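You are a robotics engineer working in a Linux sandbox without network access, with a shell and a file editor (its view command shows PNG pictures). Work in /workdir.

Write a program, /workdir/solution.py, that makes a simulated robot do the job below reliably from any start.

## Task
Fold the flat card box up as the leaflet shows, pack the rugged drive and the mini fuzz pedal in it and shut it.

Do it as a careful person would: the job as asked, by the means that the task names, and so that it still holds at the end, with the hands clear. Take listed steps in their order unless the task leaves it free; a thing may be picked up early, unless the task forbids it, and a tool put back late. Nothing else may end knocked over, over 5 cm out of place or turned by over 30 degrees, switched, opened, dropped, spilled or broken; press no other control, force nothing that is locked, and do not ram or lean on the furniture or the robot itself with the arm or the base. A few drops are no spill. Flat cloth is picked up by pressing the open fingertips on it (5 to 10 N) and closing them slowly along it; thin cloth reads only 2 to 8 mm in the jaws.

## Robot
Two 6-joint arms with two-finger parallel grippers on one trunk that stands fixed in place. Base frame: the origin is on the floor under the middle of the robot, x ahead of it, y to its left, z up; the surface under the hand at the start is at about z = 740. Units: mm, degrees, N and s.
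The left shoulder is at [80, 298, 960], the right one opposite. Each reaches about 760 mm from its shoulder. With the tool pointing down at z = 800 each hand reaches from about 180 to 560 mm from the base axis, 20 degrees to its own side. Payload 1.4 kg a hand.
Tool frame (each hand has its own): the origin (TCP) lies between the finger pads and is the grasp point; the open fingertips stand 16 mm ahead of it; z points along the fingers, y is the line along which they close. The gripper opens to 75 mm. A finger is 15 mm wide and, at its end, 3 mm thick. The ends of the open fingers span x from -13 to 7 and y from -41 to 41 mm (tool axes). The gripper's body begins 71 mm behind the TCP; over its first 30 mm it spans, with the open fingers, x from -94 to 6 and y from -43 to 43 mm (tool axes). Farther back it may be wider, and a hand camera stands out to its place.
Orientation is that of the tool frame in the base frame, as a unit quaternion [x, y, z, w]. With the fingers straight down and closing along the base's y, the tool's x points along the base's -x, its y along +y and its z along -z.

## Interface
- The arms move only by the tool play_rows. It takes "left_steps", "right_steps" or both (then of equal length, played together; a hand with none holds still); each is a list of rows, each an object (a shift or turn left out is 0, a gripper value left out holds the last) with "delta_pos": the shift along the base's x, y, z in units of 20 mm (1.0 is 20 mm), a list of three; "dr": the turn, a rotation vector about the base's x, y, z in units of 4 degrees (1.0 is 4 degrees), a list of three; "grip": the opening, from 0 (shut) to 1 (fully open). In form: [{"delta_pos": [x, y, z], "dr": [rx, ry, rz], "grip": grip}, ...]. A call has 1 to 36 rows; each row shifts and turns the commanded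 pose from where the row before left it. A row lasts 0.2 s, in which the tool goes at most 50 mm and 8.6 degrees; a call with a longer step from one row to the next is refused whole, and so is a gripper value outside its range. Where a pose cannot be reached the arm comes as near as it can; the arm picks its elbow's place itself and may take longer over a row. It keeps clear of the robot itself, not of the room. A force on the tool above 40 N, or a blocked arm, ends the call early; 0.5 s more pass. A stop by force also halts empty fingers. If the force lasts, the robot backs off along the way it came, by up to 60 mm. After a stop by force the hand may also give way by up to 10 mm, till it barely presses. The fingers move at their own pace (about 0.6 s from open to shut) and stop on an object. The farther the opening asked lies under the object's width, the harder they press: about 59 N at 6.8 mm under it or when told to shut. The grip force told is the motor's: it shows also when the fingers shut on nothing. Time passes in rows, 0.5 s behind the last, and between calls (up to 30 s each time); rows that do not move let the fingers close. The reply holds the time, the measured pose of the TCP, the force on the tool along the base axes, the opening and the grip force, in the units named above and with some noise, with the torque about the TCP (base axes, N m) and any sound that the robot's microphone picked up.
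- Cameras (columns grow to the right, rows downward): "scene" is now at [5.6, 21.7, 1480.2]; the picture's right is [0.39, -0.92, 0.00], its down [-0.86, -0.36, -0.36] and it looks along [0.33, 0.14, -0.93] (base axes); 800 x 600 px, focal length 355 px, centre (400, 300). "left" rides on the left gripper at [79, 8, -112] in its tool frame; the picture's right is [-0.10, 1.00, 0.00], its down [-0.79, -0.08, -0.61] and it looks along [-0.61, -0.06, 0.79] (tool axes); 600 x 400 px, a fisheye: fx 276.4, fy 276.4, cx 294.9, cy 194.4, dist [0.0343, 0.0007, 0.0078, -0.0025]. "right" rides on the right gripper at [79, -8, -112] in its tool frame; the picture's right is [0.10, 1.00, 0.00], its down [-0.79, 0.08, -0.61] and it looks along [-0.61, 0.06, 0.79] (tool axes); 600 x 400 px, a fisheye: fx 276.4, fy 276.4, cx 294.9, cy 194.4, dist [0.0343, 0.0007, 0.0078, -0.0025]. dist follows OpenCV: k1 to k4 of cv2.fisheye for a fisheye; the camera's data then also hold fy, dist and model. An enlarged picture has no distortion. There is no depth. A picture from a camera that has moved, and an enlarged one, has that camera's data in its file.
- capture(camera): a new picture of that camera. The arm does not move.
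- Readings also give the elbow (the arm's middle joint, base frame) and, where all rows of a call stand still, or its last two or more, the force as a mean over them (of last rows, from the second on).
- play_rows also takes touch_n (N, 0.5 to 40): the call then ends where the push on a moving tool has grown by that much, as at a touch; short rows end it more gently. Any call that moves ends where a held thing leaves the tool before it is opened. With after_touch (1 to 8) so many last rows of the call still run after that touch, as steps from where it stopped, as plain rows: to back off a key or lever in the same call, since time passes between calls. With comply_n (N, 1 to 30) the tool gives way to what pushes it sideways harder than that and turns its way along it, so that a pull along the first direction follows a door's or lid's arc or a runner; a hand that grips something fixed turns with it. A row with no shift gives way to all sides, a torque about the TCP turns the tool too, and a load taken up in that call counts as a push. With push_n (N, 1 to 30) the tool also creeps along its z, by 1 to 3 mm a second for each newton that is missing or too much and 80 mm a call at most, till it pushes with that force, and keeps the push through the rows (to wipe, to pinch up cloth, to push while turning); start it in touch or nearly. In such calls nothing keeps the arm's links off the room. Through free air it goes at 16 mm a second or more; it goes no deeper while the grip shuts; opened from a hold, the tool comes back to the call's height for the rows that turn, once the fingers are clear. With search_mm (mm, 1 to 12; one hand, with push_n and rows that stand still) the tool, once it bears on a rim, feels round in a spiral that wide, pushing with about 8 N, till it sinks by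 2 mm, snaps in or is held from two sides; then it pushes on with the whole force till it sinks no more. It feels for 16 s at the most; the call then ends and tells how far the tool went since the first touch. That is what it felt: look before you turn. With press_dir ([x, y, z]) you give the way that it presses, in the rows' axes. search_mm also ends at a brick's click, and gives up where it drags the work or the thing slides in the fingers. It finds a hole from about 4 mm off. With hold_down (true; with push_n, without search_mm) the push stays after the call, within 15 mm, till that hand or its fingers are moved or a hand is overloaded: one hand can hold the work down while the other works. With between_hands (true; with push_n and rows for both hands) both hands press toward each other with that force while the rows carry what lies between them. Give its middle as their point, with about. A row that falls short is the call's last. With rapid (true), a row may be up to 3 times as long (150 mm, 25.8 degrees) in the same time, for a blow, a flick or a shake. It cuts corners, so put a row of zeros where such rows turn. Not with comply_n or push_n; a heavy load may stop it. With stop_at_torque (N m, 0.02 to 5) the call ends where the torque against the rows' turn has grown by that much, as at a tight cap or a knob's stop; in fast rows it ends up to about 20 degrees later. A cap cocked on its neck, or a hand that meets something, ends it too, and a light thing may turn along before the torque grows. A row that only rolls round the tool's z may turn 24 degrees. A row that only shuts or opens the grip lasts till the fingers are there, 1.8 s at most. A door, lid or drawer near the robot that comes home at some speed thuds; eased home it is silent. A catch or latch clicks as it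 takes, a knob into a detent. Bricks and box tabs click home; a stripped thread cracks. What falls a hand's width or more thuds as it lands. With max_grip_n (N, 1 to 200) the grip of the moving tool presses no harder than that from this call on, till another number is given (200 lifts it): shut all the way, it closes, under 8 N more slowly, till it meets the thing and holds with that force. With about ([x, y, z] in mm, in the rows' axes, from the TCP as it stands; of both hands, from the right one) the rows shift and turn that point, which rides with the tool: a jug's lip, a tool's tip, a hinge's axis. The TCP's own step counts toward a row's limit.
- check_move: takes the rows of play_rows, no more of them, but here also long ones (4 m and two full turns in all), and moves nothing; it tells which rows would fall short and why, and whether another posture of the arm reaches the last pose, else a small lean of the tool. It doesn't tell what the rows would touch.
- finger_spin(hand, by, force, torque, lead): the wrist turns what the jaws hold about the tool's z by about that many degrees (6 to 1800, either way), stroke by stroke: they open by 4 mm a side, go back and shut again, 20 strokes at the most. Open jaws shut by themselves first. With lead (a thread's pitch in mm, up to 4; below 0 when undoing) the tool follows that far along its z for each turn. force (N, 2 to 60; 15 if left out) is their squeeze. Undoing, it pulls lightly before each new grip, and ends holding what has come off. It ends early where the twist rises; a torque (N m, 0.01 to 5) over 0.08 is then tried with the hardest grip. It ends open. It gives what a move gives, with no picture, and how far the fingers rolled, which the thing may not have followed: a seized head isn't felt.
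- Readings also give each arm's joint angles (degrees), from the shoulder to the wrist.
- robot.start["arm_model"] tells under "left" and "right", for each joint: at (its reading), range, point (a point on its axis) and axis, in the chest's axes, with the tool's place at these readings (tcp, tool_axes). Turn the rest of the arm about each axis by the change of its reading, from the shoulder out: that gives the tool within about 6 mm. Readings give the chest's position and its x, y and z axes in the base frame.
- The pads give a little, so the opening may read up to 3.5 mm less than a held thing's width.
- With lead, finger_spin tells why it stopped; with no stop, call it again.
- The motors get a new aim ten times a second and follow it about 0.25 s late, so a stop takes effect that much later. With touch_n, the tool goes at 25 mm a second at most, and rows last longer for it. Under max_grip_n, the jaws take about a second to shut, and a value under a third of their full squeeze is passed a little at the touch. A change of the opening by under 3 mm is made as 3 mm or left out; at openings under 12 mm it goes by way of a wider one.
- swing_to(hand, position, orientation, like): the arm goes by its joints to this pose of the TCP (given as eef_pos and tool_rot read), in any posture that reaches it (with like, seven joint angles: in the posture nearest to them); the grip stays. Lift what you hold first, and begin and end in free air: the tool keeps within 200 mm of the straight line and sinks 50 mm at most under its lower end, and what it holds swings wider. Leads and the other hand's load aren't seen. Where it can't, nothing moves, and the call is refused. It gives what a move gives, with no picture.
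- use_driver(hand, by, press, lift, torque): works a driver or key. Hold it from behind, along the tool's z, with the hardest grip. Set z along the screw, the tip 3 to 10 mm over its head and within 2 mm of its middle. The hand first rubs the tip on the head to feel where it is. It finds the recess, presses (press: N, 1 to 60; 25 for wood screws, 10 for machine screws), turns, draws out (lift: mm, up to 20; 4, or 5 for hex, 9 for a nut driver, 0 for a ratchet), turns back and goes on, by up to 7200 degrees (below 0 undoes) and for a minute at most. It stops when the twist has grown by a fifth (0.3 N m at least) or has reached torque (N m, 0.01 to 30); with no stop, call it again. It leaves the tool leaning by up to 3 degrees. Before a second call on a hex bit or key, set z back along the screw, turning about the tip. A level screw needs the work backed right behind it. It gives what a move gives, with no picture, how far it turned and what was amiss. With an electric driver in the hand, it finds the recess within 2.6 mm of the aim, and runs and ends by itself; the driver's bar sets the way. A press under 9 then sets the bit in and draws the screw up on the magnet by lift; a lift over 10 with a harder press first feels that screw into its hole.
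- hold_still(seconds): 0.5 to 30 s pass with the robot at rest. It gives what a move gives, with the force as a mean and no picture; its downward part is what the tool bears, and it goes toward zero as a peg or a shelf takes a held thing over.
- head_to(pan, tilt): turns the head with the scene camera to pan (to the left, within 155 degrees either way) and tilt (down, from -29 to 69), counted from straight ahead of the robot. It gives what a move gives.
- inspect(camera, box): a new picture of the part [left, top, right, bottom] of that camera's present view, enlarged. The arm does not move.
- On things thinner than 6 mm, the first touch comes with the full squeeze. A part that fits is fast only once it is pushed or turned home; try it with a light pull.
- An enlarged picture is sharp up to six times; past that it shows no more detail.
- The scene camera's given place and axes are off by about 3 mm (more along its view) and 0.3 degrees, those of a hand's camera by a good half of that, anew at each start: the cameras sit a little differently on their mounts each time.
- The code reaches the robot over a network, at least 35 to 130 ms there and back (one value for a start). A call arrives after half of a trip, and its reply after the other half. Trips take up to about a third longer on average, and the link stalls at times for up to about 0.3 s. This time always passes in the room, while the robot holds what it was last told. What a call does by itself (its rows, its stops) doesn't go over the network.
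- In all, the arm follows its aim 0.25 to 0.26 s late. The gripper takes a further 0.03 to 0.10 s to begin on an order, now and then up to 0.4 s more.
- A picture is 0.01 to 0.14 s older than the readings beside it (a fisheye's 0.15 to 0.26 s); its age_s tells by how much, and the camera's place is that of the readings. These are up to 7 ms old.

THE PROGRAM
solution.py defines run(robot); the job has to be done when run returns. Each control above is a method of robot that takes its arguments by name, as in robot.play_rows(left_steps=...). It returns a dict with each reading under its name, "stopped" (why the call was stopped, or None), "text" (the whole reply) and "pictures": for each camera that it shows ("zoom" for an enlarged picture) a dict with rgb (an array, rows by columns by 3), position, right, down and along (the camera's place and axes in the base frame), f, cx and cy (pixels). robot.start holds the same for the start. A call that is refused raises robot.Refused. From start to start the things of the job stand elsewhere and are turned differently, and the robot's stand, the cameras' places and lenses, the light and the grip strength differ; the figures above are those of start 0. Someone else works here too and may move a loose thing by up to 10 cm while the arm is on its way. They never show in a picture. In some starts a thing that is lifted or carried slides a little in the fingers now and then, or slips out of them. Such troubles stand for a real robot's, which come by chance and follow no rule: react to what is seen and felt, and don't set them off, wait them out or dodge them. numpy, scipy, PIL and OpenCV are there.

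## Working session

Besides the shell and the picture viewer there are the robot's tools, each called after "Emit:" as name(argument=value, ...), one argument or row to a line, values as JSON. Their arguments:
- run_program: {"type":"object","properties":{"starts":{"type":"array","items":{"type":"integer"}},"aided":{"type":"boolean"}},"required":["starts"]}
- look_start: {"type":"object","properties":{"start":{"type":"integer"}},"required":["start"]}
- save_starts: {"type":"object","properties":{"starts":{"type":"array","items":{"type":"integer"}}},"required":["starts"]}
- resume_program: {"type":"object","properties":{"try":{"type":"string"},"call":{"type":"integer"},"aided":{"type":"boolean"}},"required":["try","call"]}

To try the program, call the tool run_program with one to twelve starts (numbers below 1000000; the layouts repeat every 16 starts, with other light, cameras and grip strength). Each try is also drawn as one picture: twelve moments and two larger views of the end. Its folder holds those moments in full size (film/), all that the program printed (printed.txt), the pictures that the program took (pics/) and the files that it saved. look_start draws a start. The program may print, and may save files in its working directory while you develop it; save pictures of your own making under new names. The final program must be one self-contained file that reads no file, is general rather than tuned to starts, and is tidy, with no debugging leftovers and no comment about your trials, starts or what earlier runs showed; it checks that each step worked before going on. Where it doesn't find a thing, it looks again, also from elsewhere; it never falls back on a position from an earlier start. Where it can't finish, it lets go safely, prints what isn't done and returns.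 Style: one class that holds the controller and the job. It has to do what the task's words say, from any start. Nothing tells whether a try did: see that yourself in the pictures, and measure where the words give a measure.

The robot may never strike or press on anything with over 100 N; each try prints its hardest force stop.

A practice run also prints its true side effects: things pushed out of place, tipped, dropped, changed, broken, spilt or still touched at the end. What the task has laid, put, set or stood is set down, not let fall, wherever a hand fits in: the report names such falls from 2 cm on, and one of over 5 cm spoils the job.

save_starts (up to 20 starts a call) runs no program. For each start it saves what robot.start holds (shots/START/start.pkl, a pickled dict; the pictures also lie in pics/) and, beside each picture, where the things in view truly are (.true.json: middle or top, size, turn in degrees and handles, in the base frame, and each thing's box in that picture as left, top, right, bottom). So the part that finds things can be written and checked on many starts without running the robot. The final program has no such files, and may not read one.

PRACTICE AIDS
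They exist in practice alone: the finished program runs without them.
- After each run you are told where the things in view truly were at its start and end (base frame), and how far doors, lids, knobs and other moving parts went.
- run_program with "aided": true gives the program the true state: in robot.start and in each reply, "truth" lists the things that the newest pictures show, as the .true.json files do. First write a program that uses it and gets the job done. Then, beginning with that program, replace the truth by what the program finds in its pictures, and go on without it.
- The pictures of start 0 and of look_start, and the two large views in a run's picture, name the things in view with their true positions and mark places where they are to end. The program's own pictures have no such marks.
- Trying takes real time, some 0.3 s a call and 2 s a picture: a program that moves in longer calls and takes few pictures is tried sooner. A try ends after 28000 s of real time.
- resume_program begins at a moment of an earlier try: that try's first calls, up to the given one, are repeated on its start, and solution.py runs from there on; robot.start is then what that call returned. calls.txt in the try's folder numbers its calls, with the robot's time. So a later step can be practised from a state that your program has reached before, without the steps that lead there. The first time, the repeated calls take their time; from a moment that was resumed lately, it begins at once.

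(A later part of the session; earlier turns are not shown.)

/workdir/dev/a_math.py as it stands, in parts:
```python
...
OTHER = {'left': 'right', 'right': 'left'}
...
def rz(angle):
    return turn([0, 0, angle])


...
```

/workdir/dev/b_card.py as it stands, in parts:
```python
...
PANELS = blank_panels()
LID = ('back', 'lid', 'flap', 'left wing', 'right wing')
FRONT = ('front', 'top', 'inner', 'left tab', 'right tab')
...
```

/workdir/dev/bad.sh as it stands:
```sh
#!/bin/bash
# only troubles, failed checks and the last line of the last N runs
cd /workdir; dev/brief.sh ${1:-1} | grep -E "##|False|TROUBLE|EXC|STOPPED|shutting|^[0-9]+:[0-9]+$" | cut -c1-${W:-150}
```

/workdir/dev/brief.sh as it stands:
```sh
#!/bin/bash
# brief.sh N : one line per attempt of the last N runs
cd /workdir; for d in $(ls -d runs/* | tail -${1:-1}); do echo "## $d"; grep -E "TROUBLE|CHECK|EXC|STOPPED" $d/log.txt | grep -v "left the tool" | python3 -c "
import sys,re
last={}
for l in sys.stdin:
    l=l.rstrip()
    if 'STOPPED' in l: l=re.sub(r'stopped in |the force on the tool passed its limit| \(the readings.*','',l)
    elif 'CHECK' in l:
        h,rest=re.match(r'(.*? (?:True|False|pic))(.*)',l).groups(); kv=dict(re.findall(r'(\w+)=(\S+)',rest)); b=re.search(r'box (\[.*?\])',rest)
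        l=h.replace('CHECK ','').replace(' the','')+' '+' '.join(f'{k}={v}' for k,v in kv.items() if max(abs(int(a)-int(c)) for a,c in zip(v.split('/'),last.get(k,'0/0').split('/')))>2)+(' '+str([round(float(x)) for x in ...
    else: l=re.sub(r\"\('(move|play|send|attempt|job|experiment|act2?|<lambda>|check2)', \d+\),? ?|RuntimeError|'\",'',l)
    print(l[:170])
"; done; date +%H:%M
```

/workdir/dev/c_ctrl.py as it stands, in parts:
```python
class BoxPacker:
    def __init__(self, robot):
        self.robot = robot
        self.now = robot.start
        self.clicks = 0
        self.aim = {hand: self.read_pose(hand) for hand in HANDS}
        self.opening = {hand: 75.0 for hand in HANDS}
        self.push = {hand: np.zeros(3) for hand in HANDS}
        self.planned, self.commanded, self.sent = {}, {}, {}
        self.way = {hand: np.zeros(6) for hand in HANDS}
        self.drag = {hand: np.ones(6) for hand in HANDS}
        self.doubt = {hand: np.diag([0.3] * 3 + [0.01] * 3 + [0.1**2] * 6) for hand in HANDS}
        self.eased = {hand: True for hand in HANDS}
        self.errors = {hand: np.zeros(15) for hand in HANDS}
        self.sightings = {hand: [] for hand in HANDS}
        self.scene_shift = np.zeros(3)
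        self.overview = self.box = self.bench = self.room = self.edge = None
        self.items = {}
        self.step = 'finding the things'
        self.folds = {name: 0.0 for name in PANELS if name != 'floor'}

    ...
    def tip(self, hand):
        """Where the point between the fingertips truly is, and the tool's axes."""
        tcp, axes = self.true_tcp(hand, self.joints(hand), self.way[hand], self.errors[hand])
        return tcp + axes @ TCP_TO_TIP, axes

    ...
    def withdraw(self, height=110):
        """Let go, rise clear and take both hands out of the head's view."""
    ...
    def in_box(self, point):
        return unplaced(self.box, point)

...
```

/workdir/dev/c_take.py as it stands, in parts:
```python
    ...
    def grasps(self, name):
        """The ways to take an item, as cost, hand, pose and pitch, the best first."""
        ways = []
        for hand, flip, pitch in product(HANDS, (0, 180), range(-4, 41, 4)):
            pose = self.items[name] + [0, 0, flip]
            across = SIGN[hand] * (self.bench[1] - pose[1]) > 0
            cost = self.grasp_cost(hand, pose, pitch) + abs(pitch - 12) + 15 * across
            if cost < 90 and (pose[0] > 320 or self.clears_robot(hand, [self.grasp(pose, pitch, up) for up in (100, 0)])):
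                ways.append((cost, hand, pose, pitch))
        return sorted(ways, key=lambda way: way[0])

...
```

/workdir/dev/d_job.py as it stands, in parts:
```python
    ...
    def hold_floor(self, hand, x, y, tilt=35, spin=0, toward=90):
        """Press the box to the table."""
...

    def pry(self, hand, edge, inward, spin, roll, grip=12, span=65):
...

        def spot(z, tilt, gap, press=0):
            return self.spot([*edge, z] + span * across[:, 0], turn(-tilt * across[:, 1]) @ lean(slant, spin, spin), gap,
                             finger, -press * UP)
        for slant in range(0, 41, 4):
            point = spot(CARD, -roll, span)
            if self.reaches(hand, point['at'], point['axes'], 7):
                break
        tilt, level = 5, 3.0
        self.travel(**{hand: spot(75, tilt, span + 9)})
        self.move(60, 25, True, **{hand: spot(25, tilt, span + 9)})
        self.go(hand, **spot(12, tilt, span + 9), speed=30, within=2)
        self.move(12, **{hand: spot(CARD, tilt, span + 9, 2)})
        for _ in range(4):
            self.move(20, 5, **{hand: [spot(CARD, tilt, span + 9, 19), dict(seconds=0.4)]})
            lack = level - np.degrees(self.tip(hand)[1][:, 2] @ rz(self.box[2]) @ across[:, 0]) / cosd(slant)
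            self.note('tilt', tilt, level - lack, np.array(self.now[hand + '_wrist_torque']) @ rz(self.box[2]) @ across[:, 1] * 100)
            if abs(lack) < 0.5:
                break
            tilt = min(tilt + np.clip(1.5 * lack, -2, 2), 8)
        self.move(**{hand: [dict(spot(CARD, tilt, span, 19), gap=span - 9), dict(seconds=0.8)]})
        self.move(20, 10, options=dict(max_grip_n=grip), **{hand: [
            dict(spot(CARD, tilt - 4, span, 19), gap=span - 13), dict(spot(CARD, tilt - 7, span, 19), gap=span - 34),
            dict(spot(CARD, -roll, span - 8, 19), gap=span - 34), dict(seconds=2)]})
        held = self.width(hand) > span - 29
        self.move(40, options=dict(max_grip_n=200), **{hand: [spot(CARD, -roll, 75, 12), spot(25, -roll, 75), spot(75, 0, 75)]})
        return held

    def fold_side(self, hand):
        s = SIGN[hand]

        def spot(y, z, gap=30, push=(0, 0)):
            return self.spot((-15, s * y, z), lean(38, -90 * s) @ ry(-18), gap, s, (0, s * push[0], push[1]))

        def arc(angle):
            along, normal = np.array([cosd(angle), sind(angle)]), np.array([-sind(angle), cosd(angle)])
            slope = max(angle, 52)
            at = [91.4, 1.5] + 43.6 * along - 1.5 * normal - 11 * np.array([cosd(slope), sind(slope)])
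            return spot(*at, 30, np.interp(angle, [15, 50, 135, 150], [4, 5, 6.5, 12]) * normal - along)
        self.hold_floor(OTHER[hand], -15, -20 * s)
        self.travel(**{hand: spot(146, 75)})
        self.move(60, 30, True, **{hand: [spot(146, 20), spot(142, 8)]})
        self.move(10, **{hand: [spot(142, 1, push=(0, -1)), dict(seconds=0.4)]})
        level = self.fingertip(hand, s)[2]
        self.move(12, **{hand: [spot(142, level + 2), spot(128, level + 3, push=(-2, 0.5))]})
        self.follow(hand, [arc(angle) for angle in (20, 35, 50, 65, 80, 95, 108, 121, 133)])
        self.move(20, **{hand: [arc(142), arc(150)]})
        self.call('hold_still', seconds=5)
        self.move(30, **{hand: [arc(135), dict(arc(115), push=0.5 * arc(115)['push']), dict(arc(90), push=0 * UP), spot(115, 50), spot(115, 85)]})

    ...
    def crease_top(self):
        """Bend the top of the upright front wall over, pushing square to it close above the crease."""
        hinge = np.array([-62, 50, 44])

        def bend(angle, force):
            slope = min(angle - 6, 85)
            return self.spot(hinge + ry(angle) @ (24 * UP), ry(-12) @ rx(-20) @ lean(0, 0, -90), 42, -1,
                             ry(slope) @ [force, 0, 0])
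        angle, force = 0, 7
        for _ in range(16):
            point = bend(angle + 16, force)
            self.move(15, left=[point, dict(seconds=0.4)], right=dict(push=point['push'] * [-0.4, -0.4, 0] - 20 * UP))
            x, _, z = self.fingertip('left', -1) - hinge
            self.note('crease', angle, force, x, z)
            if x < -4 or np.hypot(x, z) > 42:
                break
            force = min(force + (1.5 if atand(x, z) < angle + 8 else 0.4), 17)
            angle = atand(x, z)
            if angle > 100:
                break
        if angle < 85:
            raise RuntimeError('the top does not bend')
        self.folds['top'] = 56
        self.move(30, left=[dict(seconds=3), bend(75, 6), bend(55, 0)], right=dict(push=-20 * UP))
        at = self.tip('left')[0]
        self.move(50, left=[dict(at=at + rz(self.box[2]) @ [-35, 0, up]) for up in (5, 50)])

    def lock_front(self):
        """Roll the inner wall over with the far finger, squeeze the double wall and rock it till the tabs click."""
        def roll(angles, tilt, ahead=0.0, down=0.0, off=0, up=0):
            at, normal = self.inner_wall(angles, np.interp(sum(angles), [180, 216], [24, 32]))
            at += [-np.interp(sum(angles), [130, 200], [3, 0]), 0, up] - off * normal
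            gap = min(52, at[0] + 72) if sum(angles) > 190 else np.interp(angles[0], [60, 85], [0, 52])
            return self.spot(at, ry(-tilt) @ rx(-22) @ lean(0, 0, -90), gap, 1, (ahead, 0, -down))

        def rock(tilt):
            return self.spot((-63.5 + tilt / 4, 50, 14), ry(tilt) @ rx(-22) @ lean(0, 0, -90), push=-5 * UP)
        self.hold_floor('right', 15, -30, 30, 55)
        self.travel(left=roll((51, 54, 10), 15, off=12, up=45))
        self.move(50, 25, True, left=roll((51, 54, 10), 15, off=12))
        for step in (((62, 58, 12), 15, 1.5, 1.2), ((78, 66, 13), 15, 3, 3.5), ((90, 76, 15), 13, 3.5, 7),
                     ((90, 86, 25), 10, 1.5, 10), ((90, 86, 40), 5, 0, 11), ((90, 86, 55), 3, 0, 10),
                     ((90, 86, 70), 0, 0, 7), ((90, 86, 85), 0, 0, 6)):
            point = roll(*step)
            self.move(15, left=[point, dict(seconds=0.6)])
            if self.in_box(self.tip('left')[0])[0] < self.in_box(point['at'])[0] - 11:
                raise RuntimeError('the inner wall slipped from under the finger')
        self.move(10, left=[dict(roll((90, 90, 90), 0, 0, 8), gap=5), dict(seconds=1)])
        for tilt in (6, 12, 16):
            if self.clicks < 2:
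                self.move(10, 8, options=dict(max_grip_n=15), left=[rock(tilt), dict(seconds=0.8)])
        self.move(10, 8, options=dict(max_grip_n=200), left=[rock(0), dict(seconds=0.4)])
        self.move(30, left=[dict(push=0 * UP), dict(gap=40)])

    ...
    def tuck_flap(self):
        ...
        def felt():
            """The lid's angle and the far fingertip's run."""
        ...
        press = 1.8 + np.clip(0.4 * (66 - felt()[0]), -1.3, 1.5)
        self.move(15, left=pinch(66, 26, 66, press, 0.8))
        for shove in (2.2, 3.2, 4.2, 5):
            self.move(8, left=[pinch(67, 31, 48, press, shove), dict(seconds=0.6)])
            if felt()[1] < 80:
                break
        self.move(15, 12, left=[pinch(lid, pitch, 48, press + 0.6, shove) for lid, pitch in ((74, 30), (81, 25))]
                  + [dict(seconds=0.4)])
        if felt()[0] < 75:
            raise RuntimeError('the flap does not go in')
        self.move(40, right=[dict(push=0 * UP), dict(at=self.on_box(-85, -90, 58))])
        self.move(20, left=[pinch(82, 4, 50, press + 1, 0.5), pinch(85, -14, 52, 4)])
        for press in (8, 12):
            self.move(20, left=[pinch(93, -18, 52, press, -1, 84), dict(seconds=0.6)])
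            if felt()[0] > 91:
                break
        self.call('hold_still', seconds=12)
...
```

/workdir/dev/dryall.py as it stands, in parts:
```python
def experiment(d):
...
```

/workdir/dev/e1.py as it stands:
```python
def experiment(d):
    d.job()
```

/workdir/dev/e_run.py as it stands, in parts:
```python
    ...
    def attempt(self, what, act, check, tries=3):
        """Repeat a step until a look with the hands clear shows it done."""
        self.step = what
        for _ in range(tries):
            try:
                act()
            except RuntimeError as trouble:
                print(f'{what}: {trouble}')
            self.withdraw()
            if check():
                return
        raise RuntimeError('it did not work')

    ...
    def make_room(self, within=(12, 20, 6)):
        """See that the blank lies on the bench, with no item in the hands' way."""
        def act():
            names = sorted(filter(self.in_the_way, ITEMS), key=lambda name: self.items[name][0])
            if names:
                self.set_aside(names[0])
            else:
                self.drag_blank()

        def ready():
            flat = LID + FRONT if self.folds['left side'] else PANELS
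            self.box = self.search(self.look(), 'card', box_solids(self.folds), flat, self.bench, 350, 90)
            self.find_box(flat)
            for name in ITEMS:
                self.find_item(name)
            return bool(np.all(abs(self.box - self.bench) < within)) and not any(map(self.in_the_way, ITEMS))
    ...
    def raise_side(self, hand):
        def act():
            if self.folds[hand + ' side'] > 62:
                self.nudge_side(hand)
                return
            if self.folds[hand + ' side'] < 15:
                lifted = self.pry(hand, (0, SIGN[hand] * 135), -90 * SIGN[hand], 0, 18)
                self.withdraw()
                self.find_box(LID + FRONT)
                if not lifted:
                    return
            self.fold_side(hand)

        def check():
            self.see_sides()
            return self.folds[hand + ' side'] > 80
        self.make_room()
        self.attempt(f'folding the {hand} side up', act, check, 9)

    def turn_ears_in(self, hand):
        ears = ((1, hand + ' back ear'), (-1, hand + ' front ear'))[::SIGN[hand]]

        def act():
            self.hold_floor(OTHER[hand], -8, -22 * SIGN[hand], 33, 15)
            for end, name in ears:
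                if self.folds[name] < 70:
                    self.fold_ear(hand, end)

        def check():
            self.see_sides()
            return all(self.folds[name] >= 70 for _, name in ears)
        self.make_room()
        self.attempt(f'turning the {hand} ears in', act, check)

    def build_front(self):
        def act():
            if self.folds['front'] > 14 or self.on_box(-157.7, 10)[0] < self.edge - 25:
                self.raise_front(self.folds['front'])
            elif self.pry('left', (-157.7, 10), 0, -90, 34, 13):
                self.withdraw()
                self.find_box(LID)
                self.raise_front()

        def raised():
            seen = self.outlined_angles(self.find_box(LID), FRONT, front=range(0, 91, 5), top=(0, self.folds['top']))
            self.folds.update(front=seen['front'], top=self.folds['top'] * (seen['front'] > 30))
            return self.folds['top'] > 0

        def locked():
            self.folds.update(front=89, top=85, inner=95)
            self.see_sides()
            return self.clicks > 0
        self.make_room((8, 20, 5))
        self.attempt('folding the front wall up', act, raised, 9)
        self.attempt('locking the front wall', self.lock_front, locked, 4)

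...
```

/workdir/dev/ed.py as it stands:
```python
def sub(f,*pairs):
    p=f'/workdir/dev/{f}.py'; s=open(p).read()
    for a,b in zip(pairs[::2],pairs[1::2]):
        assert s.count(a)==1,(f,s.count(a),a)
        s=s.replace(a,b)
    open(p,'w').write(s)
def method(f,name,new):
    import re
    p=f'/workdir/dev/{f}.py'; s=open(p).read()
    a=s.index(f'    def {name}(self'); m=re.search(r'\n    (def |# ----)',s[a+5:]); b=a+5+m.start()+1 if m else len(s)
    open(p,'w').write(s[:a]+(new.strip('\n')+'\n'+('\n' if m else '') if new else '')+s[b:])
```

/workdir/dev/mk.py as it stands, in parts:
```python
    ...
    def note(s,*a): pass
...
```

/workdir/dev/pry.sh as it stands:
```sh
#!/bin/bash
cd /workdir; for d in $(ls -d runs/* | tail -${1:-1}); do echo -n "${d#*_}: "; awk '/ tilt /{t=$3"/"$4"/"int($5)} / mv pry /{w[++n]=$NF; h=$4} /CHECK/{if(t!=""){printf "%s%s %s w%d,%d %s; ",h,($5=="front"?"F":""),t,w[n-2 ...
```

```bash
cd /workdir && python3 - <<'E'
exec(open('dev/ed.py').read())
sub('c_take','for up in (100, 0)','for up in (62, 0)')
s=open('dev/d_job.py').read()
a=s.index('    def pry'); b=s.index('    def fold_side')
t=s[a:b].replace(', 19)',', 22)').replace('grip=12','grip=15').replace('tilt, level = 5, 3.0','tilt, level = 4, 2.7').replace("            self.note('tilt', tilt, level - lack, np.array(self.now[hand + '_wrist_torque']) @ rz(self.box[2]) @ across[:, 1] * 100)\n","            self.note('tilt', tilt, level - lack, 0)\n").replace('abs(lack) < 0.5','abs(lack) < 0.7').replace('1.5 * lack','1.2 * lack')
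open('dev/d_job.py','w').write(s[:a]+t+s[b:])
sub('d_job','''        def roll(angles, tilt, ahead=0.0, down=0.0, off=0, up=0):''','''        def roll(angles, tilt, gap, ahead=0.0, down=0.0, off=0, up=0):''',
'''            gap = min(52, at[0] + 72) if sum(angles) > 190 else np.interp(angles[0], [60, 85], [0, 52])
''','',
'15, off=12, up=45','15, 0, off=12, up=45','15, off=12))','15, 0, off=12))',
'''        for step in (((62, 58, 12), 15, 1.5, 1.2), ((78, 66, 13), 15, 3, 3.5), ((90, 76, 15), 13, 3.5, 7),
                     ((90, 86, 25), 10, 1.5, 10), ((90, 86, 40), 5, 0, 11), ((90, 86, 55), 3, 0, 10),
                     ((90, 86, 70), 0, 0, 7), ((90, 86, 85), 0, 0, 6)):''',
'''        for step in (((62, 58, 12), 20, 30, 1.2, 1.2), ((72, 66, 13), 28, 54, 1.6, 2.8), ((86, 68, 13), 28, 38, 3.5, 3.5),
                     ((90, 78, 15), 18, 37, 3, 7), ((90, 86, 25), 10, 38, 1.5, 10), ((90, 86, 40), 5, 38, 0, 11),
                     ((90, 86, 55), 3, 32, 0, 10), ((90, 86, 70), 0, 25, 0, 7), ((90, 86, 85), 0, 17, 0, 6)):''',
'''[dict(roll((90, 90, 90), 0, 0, 8), gap=5), dict(seconds=1)]''','''[roll((90, 90, 90), 0, 5, 0, 8), dict(seconds=1)]''',
'''            if self.in_box(self.tip('left')[0])[0] < self.in_box(point['at'])[0] - 11:
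''','''            x, _, z = self.in_box(self.tip('left')[0]) - self.in_box(point['at'])
            if x < -11 or z > 14:
''',
'[-0.4, -0.4, 0]','[-0.7, -0.7, 0]',
'if felt()[0] < 75:','if felt()[0] < 71:')
sub('e_run','''0, -90, 34, 13)''','''0, -90, 34)''',
'''            flat = LID + FRONT if self.folds['left side'] else PANELS
''','''            flat = LID + FRONT * (self.folds['front'] < 10) if self.folds['left side'] else PANELS
''',
'''        self.make_room()
        self.attempt(f'folding the {hand} side up\'''','''        self.attempt(f'folding the {hand} side up\'''',
'''        def act():
            if self.folds[hand + ' side'] > 62:''','''        def act():
            self.make_room()
            if self.folds[hand + ' side'] > 62:''',
'''        self.make_room()
        self.attempt(f'turning''','''        self.attempt(f'turning''',
'''        def act():
            self.hold_floor(OTHER[hand], -8''','''        def act():
            self.make_room()
            self.hold_floor(OTHER[hand], -8''',
'''        self.make_room((8, 20, 5))
''','',
'''        def act():
            if self.folds['front'] > 14''','''        def act():
            self.make_room((9, 20, 6))
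            if self.folds['front'] > 14''',
'''        self.step = what
        for _ in range(tries):
            try:
                act()
            except RuntimeError as trouble:
                print(f'{what}: {trouble}')
            self.withdraw()
            if check():
                return
        raise RuntimeError('it did not work')''','''        for _ in range(tries):
            try:
                act()
            except RuntimeError as trouble:
                print(f'{what}: {trouble}')
            self.withdraw()
            if check():
                return
        raise RuntimeError(f'{what} did not work')''')
sub('d_job','roll, grip=15, span=65)','roll, span=65)','max_grip_n=grip','max_grip_n=15')
sub('c_ctrl',"        self.step = 'finding the things'\n",'')
E
sed -i 's/FRONT \* (self.folds\[.front.\] < 10)/FRONT * int(self.folds['"'front'"'] < 10)/' dev/e_run.py
python3 dev/mk.py dev/dryall.py 2>&1 | grep -v "does not bend" | tail; python3 dev/mk.py dev/e1.py
```

```text
[390, 72, 0]
[370, 92, 0]
[408, 72, 0]
[414, 82, 3]
DRY reach right ('fold_ear', 1142) [40. 74. 25. 78. 99. 36.] [454.  21. 795.]
DRY reach right ('rise', 561) [40. 67. 26. 82. 99. 36.] [450.  18. 850.]
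```

Emit:
run_program(
  starts=[0,1,4,5,7],
  aided=true,
)

```text
start 0: the program ran to its end; ended at 855 s after 485 calls; force stops 1, the hardest at 40 N; side effects: none; picture: runs/112_start0/film.png
truly, at the start (base frame, mm): flat card box middle [375.0, 165.0, 741.0], turned -29.0 degrees; rugged drive middle [485.0, -73.0, 749.0], turned -58.0 degrees; flat card box inside top [376.0, 167.0, 743.0], turned -29.0 degrees; mini fuzz pedal middle [333.0, -60.0, 756.0], turned -179.0 degrees; cleaner bottle cap middle [241.0, -320.0, 748.0], turned 90.0 degrees; caddy middle [364.0, -500.0, 766.0], turned -90.0 degrees; flat card box left back ear middle [318.0, 296.0, 741.0], turned to 0.0 degrees (shut 90.0, open 0.0); flat card box left side middle [276.0, 220.0, 741.0], turned to 0.0 degrees (shut 90.0, open 0.0); flat card box back wall middle [417.0, 243.0, 741.0], turned to -0.0 degrees (shut 90.0, open 0.0); flat card box left lid wing middle [368.0, 367.0, 741.0], turned to 0.0 degrees (shut 90.0, open 0.0); duster middle [386.0, -244.0, 756.0], its own corners [[372.0, -128.0, 742.0], [313.0, -217.0, 741.0], [302.0, -337.0, 741.0], [454.0, -250.0, 741.0]], 29% lying open; head cleaner bottle middle [495.0, -335.0, 780.0], turned -90.0 degrees; flat card box lid middle [457.0, 316.0, 741.0], turned to 0.0 degrees (shut 90.0, open 0.0); flat card box left front ear middle [232.0, 140.0, 741.0], turned to -0.0 degrees (shut 90.0, open 0.0); flat card box front wall middle [333.0, 88.0, 741.0], turned to -0.0 degrees (shut 90.0, open 0.0); flat card box lid flap middle [495.0, 385.0, 741.0], turned to 0.0 degrees (shut 90.0, open 0.0)
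truly, at the end (base frame, mm): flat card box middle [330.0, 45.0, 741.0], turned -73.0 degrees; rugged drive middle [614.0, -113.0, 749.0], turned -91.0 degrees; flat card box inside top [331.0, 46.0, 743.0], turned -73.0 degrees; mini fuzz pedal middle [279.0, 385.0, 756.0], turned -27.0 degrees; cleaner bottle cap middle [241.0, -320.0, 748.0], turned 90.0 degrees; duster middle [386.0, -244.0, 756.0], its own corners [[372.0, -128.0, 742.0], [313.0, -217.0, 741.0], [302.0, -337.0, 741.0], [454.0, -250.0, 741.0]], 29% lying open; folded teal t-shirt middle [364.0, 557.0, 771.0], turned -89.0 degrees; caddy middle [364.0, -500.0, 766.0], turned -90.0 degrees; flat card box left lid wing middle [435.0, 185.0, 818.0], turned to -1.3 degrees (shut 90.0, open 0.0); folded teal t-shirt middle [373.0, 562.0, 750.0], turned -91.0 degrees; head cleaner bottle middle [495.0, -335.0, 780.0], turned -90.0 degrees; flat card box left side middle [303.0, 133.0, 763.0], turned to 88.5 degrees (shut 90.0, open 0.0); flat card box left back ear middle [369.0, 128.0, 764.0], turned to 93.5 degrees (shut 90.0, open 0.0); swab tube middle [500.0, -215.0, 780.0], turned -90.0 degrees; flat card box left front ear middle [250.0, 89.0, 764.0], turned to 89.5 degrees (shut 90.0, open 0.0); dust brush middle [500.0, -155.0, 776.0], turned -90.0 degrees
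truly, parts that move: flat card box left back ear turns from 90 (shut) to 0 (open) degrees: 0 at the start, -35 to 162.4 on the way, 93.5 at the end; flat card box left side turns from 90 (shut) to 0 (open) degrees: 0 at the start, 0 to 148.4 on the way, 88.5 at the end; flat card box back wall turns from 90 (shut) to 0 (open) degrees: -0 at the start, -0 to 90.7 on the way, 45.4 at the end; flat card box left lid wing turns from 90 (shut) to 0 (open) degrees: 0 at the start, -1.3 to 5.2 on the way, -1.3 at the end; flat card box lid turns from 90 (shut) to 0 (open) degrees: 0 at the start, -0.2 to 10.2 on the way, 0.5 at the end; flat card box left front ear turns from 90 (shut) to 0 (open) degrees: -0 at the start, -35 to 147.6 on the way, 89.5 at the end; flat card box front wall turns from 90 (shut) to 0 (open) degrees: -0 at the start, -0.3 to 90.7 on the way, 89.5 at the end; flat card box lid flap turns from 90 (shut) to 0 (open) degrees: 0 at the start, -1.4 to 0 on the way, -1.4 at the end
folding the wings and the flap in: no grip on the right wing
EXC

start 1: the program ran to its end; ended at 1090 s after 597 calls; force stops 0; side effects: none; picture: runs/112_start1/film.png
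truly, at the start (base frame, mm): flat card box middle [404.0, 133.0, 741.0], turned -67.0 degrees; rugged drive middle [525.0, -71.0, 749.0], turned -58.0 degrees; flat card box inside top [406.0, 134.0, 743.0], turned -67.0 degrees; mini fuzz pedal middle [345.0, -71.0, 756.0], turned -123.0 degrees; flat card box left side middle [359.0, 237.0, 741.0], turned to 0.0 degrees (shut 90.0, open 0.0); flat card box left front ear middle [276.0, 201.0, 741.0], turned to -0.0 degrees (shut 90.0, open 0.0); flat card box front wall middle [323.0, 98.0, 741.0], turned to -0.0 degrees (shut 90.0, open 0.0); flat card box left back ear middle [440.0, 272.0, 741.0], turned to 0.0 degrees (shut 90.0, open 0.0); flat card box wall top middle [300.0, 89.0, 741.0], turned to -0.0 degrees (shut 90.0, open 0.0); cleaner bottle cap middle [291.0, -320.0, 748.0], turned 90.0 degrees; flat card box inner wall middle [278.0, 79.0, 741.0], turned to -0.0 degrees (shut 90.0, open 0.0); flat card box back wall middle [485.0, 168.0, 741.0], turned to -0.0 degrees (shut 90.0, open 0.0); caddy middle [414.0, -500.0, 766.0], turned -90.0 degrees; flat card box left lid wing middle [523.0, 297.0, 741.0], turned to 0.0 degrees (shut 90.0, open 0.0); flat card box right side middle [449.0, 30.0, 741.0], turned to 0.0 degrees (shut 90.0, open 0.0); flat card box right front ear middle [366.0, -6.0, 741.0], turned to -0.0 degrees (shut 90.0, open 0.0)
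truly, at the end (base frame, mm): flat card box middle [407.0, 82.0, 741.0], turned -88.0 degrees; rugged drive middle [409.0, 110.0, 752.0], turned -88.0 degrees; flat card box inside top [409.0, 82.0, 743.0], turned -88.0 degrees; cleaner bottle cap middle [291.0, -320.0, 748.0], turned 90.0 degrees; duster middle [436.0, -244.0, 756.0], its own corners [[422.0, -128.0, 742.0], [363.0, -217.0, 741.0], [352.0, -337.0, 741.0], [504.0, -250.0, 741.0]], 29% lying open; folded teal t-shirt middle [414.0, 557.0, 771.0], turned -89.0 degrees; caddy middle [414.0, -500.0, 766.0], turned -90.0 degrees; flat card box left front ear middle [341.0, 144.0, 763.0], turned to 89.5 degrees (shut 90.0, open 0.0); flat card box left side middle [404.0, 173.0, 763.0], turned to 89.7 degrees (shut 90.0, open 0.0); folded teal t-shirt middle [423.0, 562.0, 750.0], turned -91.0 degrees; flat card box left lid wing middle [408.0, 165.0, 769.0], turned to 102.8 degrees (shut 90.0, open 0.0); head cleaner bottle middle [545.0, -335.0, 780.0], turned -90.0 degrees; flat card box wall top middle [343.0, 80.0, 785.0], turned to 79.9 degrees (shut 90.0, open 0.0); flat card box front wall middle [340.0, 80.0, 763.0], turned to 89.4 degrees (shut 90.0, open 0.0); flat card box lid flap middle [352.0, 80.0, 767.0], turned to 86.9 degrees (shut 90.0, open 0.0); flat card box inner wall middle [347.0, 80.0, 765.0], turned to 99.0 degrees (shut 90.0, open 0.0)
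truly, parts that move: flat card box left side turns from 90 (shut) to 0 (open) degrees: 0 at the start, 0 to 147.6 on the way, 89.7 at the end; flat card box left front ear turns from 90 (shut) to 0 (open) degrees: -0 at the start, -32 to 143.3 on the way, 89.5 at the end; flat card box front wall turns from 90 (shut) to 0 (open) degrees: -0 at the start, -0.2 to 92.1 on the way, 89.4 at the end; flat card box left back ear turns from 90 (shut) to 0 (open) degrees: 0 at the start, -32 to 161.4 on the way, 93.1 at the end; flat card box wall top turns from 90 (shut) to 0 (open) degrees: -0 at the start, -0 to 95.3 on the way, 79.9 at the end; flat card box inner wall turns from 90 (shut) to 0 (open) degrees: -0 at the start, -0 to 110.5 on the way, 99 at the end; flat card box back wall turns from 90 (shut) to 0 (open) degrees: -0 at the start, -0.3 to 90.7 on the way, 87.3 at the end; flat card box left lid wing turns from 90 (shut) to 0 (open) degrees: 0 at the start, -0.8 to 172 on the way, 102.8 at the end

start 4: the program ran to its end; ended at 1147 s after 613 calls; force stops 0; side effects: none; picture: runs/112_start4/film.png
truly, at the start (base frame, mm): flat card box middle [450.0, 192.0, 741.0], turned -122.0 degrees; rugged drive middle [566.0, -74.0, 749.0], turned 15.0 degrees; flat card box inside top [451.0, 191.0, 743.0], turned -122.0 degrees; mini fuzz pedal middle [439.0, -42.0, 756.0], turned 58.0 degrees; flat card box inner wall middle [333.0, 264.0, 741.0], turned to 0.0 degrees (shut 90.0, open 0.0); flat card box wall top middle [354.0, 251.0, 741.0], turned to 0.0 degrees (shut 90.0, open 0.0); flat card box front wall middle [375.0, 238.0, 741.0], turned to -0.0 degrees (shut 90.0, open 0.0); flat card box right front ear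 middle [314.0, 143.0, 741.0], turned to -0.0 degrees (shut 90.0, open 0.0); cleaner bottle cap middle [341.0, -320.0, 748.0], turned 90.0 degrees; flat card box left front ear middle [432.0, 335.0, 741.0], turned to 0.0 degrees (shut 90.0, open 0.0); flat card box right side middle [391.0, 95.0, 741.0], turned to 0.0 degrees (shut 90.0, open 0.0); flat card box left side middle [509.0, 288.0, 741.0], turned to 0.0 degrees (shut 90.0, open 0.0); flat card box back wall middle [525.0, 145.0, 741.0], turned to 0.0 degrees (shut 90.0, open 0.0); flat card box right back ear middle [465.0, 50.0, 741.0], turned to 0.0 degrees (shut 90.0, open 0.0); caddy middle [464.0, -500.0, 766.0], turned -90.0 degrees; flat card box left back ear middle [584.0, 242.0, 741.0], turned to 0.0 degrees (shut 90.0, open 0.0)
truly, at the end (base frame, mm): flat card box middle [399.0, 74.0, 741.0], turned -88.0 degrees; rugged drive middle [403.0, 104.0, 752.0], turned 92.0 degrees; flat card box inside top [400.0, 74.0, 743.0], turned -88.0 degrees; cleaner bottle cap middle [341.0, -320.0, 748.0], turned 90.0 degrees; flat card box left front ear middle [333.0, 136.0, 763.0], turned to 89.6 degrees (shut 90.0, open 0.0); flat card box left side middle [396.0, 165.0, 763.0], turned to 90.6 degrees (shut 90.0, open 0.0); flat card box left lid wing middle [400.0, 157.0, 769.0], turned to 103.1 degrees (shut 90.0, open 0.0); folded teal t-shirt middle [464.0, 557.0, 771.0], turned -89.0 degrees; duster middle [486.0, -244.0, 755.0], its own corners [[470.0, -127.0, 742.0], [413.0, -217.0, 741.0], [402.0, -337.0, 741.0], [554.0, -250.0, 741.0]], 29% lying open; caddy middle [464.0, -500.0, 766.0], turned -90.0 degrees; folded teal t-shirt middle [473.0, 562.0, 750.0], turned -91.0 degrees; flat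 card box wall top middle [335.0, 72.0, 784.0], turned to 92.4 degrees (shut 90.0, open 0.0); flat card box left back ear middle [460.0, 143.0, 763.0], turned to 89.8 degrees (shut 90.0, open 0.0); flat card box lid flap middle [343.0, 72.0, 768.0], turned to 86.7 degrees (shut 90.0, open 0.0); flat card box front wall middle [332.0, 72.0, 763.0], turned to 89.3 degrees (shut 90.0, open 0.0); flat card box inner wall middle [339.0, 72.0, 763.0], turned to 86.7 degrees (shut 90.0, open 0.0)
truly, parts that move: flat card box inner wall turns from 90 (shut) to 0 (open) degrees: 0 at the start, -0.8 to 110.1 on the way, 86.7 at the end; flat card box wall top turns from 90 (shut) to 0 (open) degrees: 0 at the start, -0.3 to 98.8 on the way, 92.4 at the end; flat card box front wall turns from 90 (shut) to 0 (open) degrees: -0 at the start, -0 to 104.7 on the way, 89.3 at the end; flat card box right front ear turns from 90 (shut) to 0 (open) degrees: -0 at the start, -66.4 to 151.1 on the way, 89.6 at the end; flat card box left front ear turns from 90 (shut) to 0 (open) degrees: 0 at the start, -70.2 to 151.1 on the way, 89.6 at the end; flat card box right side turns from 90 (shut) to 0 (open) degrees: 0 at the start, -0.1 to 157.1 on the way, 90.4 at the end; flat card box left side turns from 90 (shut) to 0 (open) degrees: 0 at the start, 0 to 158.2 on the way, 90.6 at the end; flat card box back wall turns from 90 (shut) to 0 (open) degrees: 0 at the start, -0.1 to 90.8 on the way, 87.1 at the end
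locking the front wall: the inner wall slipped from under the finger

start 5: the program ran to its end; ended at 1199 s after 618 calls; force stops 0; side effects: none; picture: runs/112_start5/film.png
truly, at the start (base frame, mm): flat card box middle [464.0, 282.0, 741.0], turned -90.0 degrees; rugged drive middle [615.0, 0.0, 749.0], turned 123.0 degrees; flat card box inside top [466.0, 282.0, 743.0], turned -90.0 degrees; mini fuzz pedal middle [457.0, 43.0, 756.0], turned 91.0 degrees; flat card box inner wall middle [326.0, 282.0, 741.0], turned to 0.0 degrees (shut 90.0, open 0.0); flat card box wall top middle [351.0, 282.0, 741.0], turned to -0.0 degrees (shut 90.0, open 0.0); flat card box front wall middle [376.0, 282.0, 741.0], turned to -0.0 degrees (shut 90.0, open 0.0); cleaner bottle cap middle [341.0, -270.0, 748.0], turned 90.0 degrees; flat card box right front ear middle [374.0, 169.0, 741.0], turned to -0.0 degrees (shut 90.0, open 0.0); flat card box left front ear middle [373.0, 395.0, 741.0], turned to -0.0 degrees (shut 90.0, open 0.0); flat card box right side middle [464.0, 169.0, 741.0], turned to 0.0 degrees (shut 90.0, open 0.0); caddy middle [464.0, -450.0, 766.0], turned -90.0 degrees; flat card box left side middle [464.0, 396.0, 741.0], turned to 0.0 degrees (shut 90.0, open 0.0); flat card box back wall middle [552.0, 283.0, 741.0], turned to -0.0 degrees (shut 90.0, open 0.0); duster middle [486.0, -194.0, 756.0], its own corners [[472.0, -78.0, 742.0], [413.0, -167.0, 741.0], [402.0, -287.0, 741.0], [553.0, -201.0, 741.0]], 29% lying open; flat card box right back ear middle [552.0, 170.0, 741.0], turned to 0.0 degrees (shut 90.0, open 0.0)
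truly, at the end (base frame, mm): flat card box middle [380.0, 97.0, 741.0], turned -88.0 degrees; rugged drive middle [381.0, 128.0, 752.0], turned 92.0 degrees; flat card box inside top [382.0, 97.0, 743.0], turned -88.0 degrees; cleaner bottle cap middle [341.0, -270.0, 748.0], turned 90.0 degrees; flat card box left side middle [377.0, 188.0, 763.0], turned to 89.7 degrees (shut 90.0, open 0.0); flat card box left lid wing middle [382.0, 180.0, 767.0], turned to 102.9 degrees (shut 90.0, open 0.0); flat card box wall top middle [317.0, 94.0, 785.0], turned to 78.0 degrees (shut 90.0, open 0.0); caddy middle [464.0, -450.0, 766.0], turned -90.0 degrees; flat card box front wall middle [314.0, 94.0, 763.0], turned to 89.5 degrees (shut 90.0, open 0.0); flat card box inner wall middle [321.0, 95.0, 765.0], turned to 100.9 degrees (shut 90.0, open 0.0); flat card box lid flap middle [325.0, 95.0, 763.0], turned to 85.1 degrees (shut 90.0, open 0.0); duster middle [486.0, -194.0, 755.0], its own corners [[455.0, -73.0, 743.0], [413.0, -167.0, 741.0], [402.0, -287.0, 741.0], [553.0, -200.0, 741.0]], 30% lying open; flat card box lid middle [387.0, 97.0, 782.0], turned to 94.5 degrees (shut 90.0, open 0.0); folded teal t-shirt middle [465.0, 607.0, 771.0], turned -89.0 degrees; folded teal t-shirt middle [473.0, 612.0, 750.0], turned -91.0 degrees; cracked roller middle [425.0, -650.0, 747.0], turned -90.0 degrees
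truly, parts that move: flat card box inner wall turns from 90 (shut) to 0 (open) degrees: 0 at the start, -0.7 to 119.1 on the way, 100.9 at the end; flat card box wall top turns from 90 (shut) to 0 (open) degrees: -0 at the start, -0.9 to 98.7 on the way, 78 at the end; flat card box front wall turns from 90 (shut) to 0 (open) degrees: -0 at the start, -0 to 92.5 on the way, 89.5 at the end; flat card box right front ear turns from 90 (shut) to 0 (open) degrees: -0 at the start, -29.5 to 148.1 on the way, 89.6 at the end; flat card box left front ear turns from 90 (shut) to 0 (open) degrees: -0 at the start, -29.3 to 144.8 on the way, 89.6 at the end; flat card box right side turns from 90 (shut) to 0 (open) degrees: 0 at the start, -0.2 to 147 on the way, 89.7 at the end; flat card box left side turns from 90 (shut) to 0 (open) degrees: 0 at the start, 0 to 147 on the way, 89.7 at the end; flat card box back wall turns from 90 (shut) to 0 (open) degrees: -0 at the start, -0.1 to 90.8 on the way, 87.5 at the end

start 7: the program ran to its end; ended at 996 s after 525 calls; force stops 1, the hardest at 40 N; side effects: none; picture: runs/112_start7/film.png
truly, at the start (base frame, mm): flat card box middle [468.0, 97.0, 741.0], turned -71.0 degrees; rugged drive middle [626.0, -120.0, 749.0], turned -119.0 degrees; flat card box inside top [470.0, 98.0, 743.0], turned -71.0 degrees; mini fuzz pedal middle [380.0, -175.0, 756.0], turned 94.0 degrees; flat card box left front ear middle [345.0, 174.0, 741.0], turned to -0.0 degrees (shut 90.0, open 0.0); flat card box inner wall middle [338.0, 52.0, 741.0], turned to 0.0 degrees (shut 90.0, open 0.0); flat card box wall top middle [361.0, 60.0, 741.0], turned to -0.0 degrees (shut 90.0, open 0.0); flat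 card box front wall middle [385.0, 68.0, 741.0], turned to -0.0 degrees (shut 90.0, open 0.0); flat card box left side middle [431.0, 204.0, 741.0], turned to 0.0 degrees (shut 90.0, open 0.0); flat card box right front ear middle [420.0, -39.0, 741.0], turned to -0.0 degrees (shut 90.0, open 0.0); flat card box left back ear middle [513.0, 232.0, 741.0], turned to 0.0 degrees (shut 90.0, open 0.0); flat card box right side middle [505.0, -10.0, 741.0], turned to 0.0 degrees (shut 90.0, open 0.0); flat card box back wall middle [551.0, 126.0, 741.0], turned to -0.0 degrees (shut 90.0, open 0.0); duster middle [486.0, -344.0, 756.0], its own corners [[472.0, -228.0, 742.0], [413.0, -317.0, 741.0], [402.0, -437.0, 741.0], [553.0, -351.0, 741.0]], 29% lying open; cleaner bottle cap middle [341.0, -420.0, 748.0], turned 90.0 degrees; dust brush middle [600.0, -255.0, 776.0], turned -90.0 degrees
truly, at the end (base frame, mm): flat card box middle [396.0, 73.0, 741.0], turned -89.0 degrees; rugged drive middle [402.0, 103.0, 752.0], turned -89.0 degrees; flat card box inside top [398.0, 73.0, 743.0], turned -89.0 degrees; cleaner bottle cap middle [341.0, -420.0, 748.0], turned 90.0 degrees; folded teal t-shirt middle [465.0, 457.0, 771.0], turned -89.0 degrees; flat card box left front ear middle [331.0, 136.0, 763.0], turned to 89.5 degrees (shut 90.0, open 0.0); duster middle [486.0, -344.0, 756.0], its own corners [[472.0, -228.0, 742.0], [413.0, -317.0, 741.0], [402.0, -437.0, 741.0], [553.0, -351.0, 741.0]], 29% lying open; flat card box left side middle [394.0, 165.0, 763.0], turned to 89.7 degrees (shut 90.0, open 0.0); folded teal t-shirt middle [473.0, 462.0, 750.0], turned -91.0 degrees; flat card box left lid wing middle [398.0, 157.0, 769.0], turned to 102.9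 degrees (shut 90.0, open 0.0); flat card box wall top middle [332.0, 72.0, 785.0], turned to 81.8 degrees (shut 90.0, open 0.0); flat card box lid flap middle [341.0, 72.0, 768.0], turned to 87.0 degrees (shut 90.0, open 0.0); flat card box front wall middle [329.0, 72.0, 763.0], turned to 89.4 degrees (shut 90.0, open 0.0); flat card box inner wall middle [336.0, 72.0, 764.0], turned to 97.2 degrees (shut 90.0, open 0.0); flat card box left back ear middle [457.0, 142.0, 763.0], turned to 91.6 degrees (shut 90.0, open 0.0); flat card box lid middle [403.0, 73.0, 785.0], turned to 92.5 degrees (shut 90.0, open 0.0)
truly, parts that move: flat card box left front ear turns from 90 (shut) to 0 (open) degrees: -0 at the start, -27.9 to 145.8 on the way, 89.5 at the end; flat card box inner wall turns from 90 (shut) to 0 (open) degrees: 0 at the start, -0.9 to 111.2 on the way, 97.2 at the end; flat card box wall top turns from 90 (shut) to 0 (open) degrees: -0 at the start, -0.7 to 98.8 on the way, 81.8 at the end; flat card box front wall turns from 90 (shut) to 0 (open) degrees: -0 at the start, -0 to 92.3 on the way, 89.4 at the end; flat card box left side turns from 90 (shut) to 0 (open) degrees: 0 at the start, 0 to 146.7 on the way, 89.7 at the end; flat card box right front ear turns from 90 (shut) to 0 (open) degrees: -0 at the start, -42.3 to 145.3 on the way, 89.5 at the end; flat card box left back ear turns from 90 (shut) to 0 (open) degrees: 0 at the start, -27.9 to 162.7 on the way, 91.6 at the end; flat card box right side turns from 90 (shut) to 0 (open) degrees: 0 at the start, 0 to 150.3 on the way, 89.6 at the end
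```

```bash
cd /workdir && W=130 dev/bad.sh 5 | grep -v "making room"; dev/pry.sh 5 | sed -E 's/ [0-9.]+\/[0-9.]+\/0//g'
```

```text
## runs/112_start0
365 STOPPED row 2 (left hand):  at 40 N
371 folding front wall up False F=0/5 [394,71,4]
477 TROUBLE [(fold, 1583), (fold_lid_parts, 1366), (raise_lid, 1291), (check_grip, 1295)] (no grip on the right wing)
485 folding wings and flap in False rs=90/89 rf=90/0 rb=94/94 B=90/47 L=6/15 fl=-1/4 [339,52,17]
485 EXC [(build_lid, 1587), ] (folding the wings and the flap in did not work)
## runs/112_start1
597 shutting lid True T=80/85 I=99/95 B=87/88 L=93/92 fl=87/86 [406,82,2]
## runs/112_start4
243 folding right side up False  [398,78,-2]
400 TROUBLE [(lock_front, 1225)] (the inner wall slipped from under the finger)
408 locking front wall False ls=87/87 rs=85/87 lf=94/0 rf=122/0 rb=97/95 F=61/89 T=62/85 I=2/95 [403,75,-3]
565 packing pedal False rs=90/90 rw=103/103 [390,75,1]
613 shutting lid True lb=90/96 rb=90/97 T=92/85 I=87/95 B=87/88 L=93/94 fl=87/86 [399,75,2]
## runs/112_start5
415 locking front wall False ls=87/87 lf=85/0 rf=85/0 F=53/89 T=55/85 I=63/95 [391,100,-1]
618 shutting lid True B=88/88 L=94/92 fl=85/86 [383,96,2]
## runs/112_start7
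426 STOPPED row 4 (right hand):  at 40 N
525 shutting lid True T=82/85 I=97/95 B=87/88 L=92/92 fl=87/86 [399,81,2]
12:28
start0: l w58,55 OK; r w56,53 OK; lF w55,31 --; lF w58,41 OK; 
start1: l w56,51 OK; r w57,54 OK; lF w61,43 OK; 
start4: l w56,53 OK; r w56,31 --; r w56,43 OK; 
start5: l w58,55 OK; r w56,51 OK; 
start7: l w57,53 OK; r w56,53 OK; 
```

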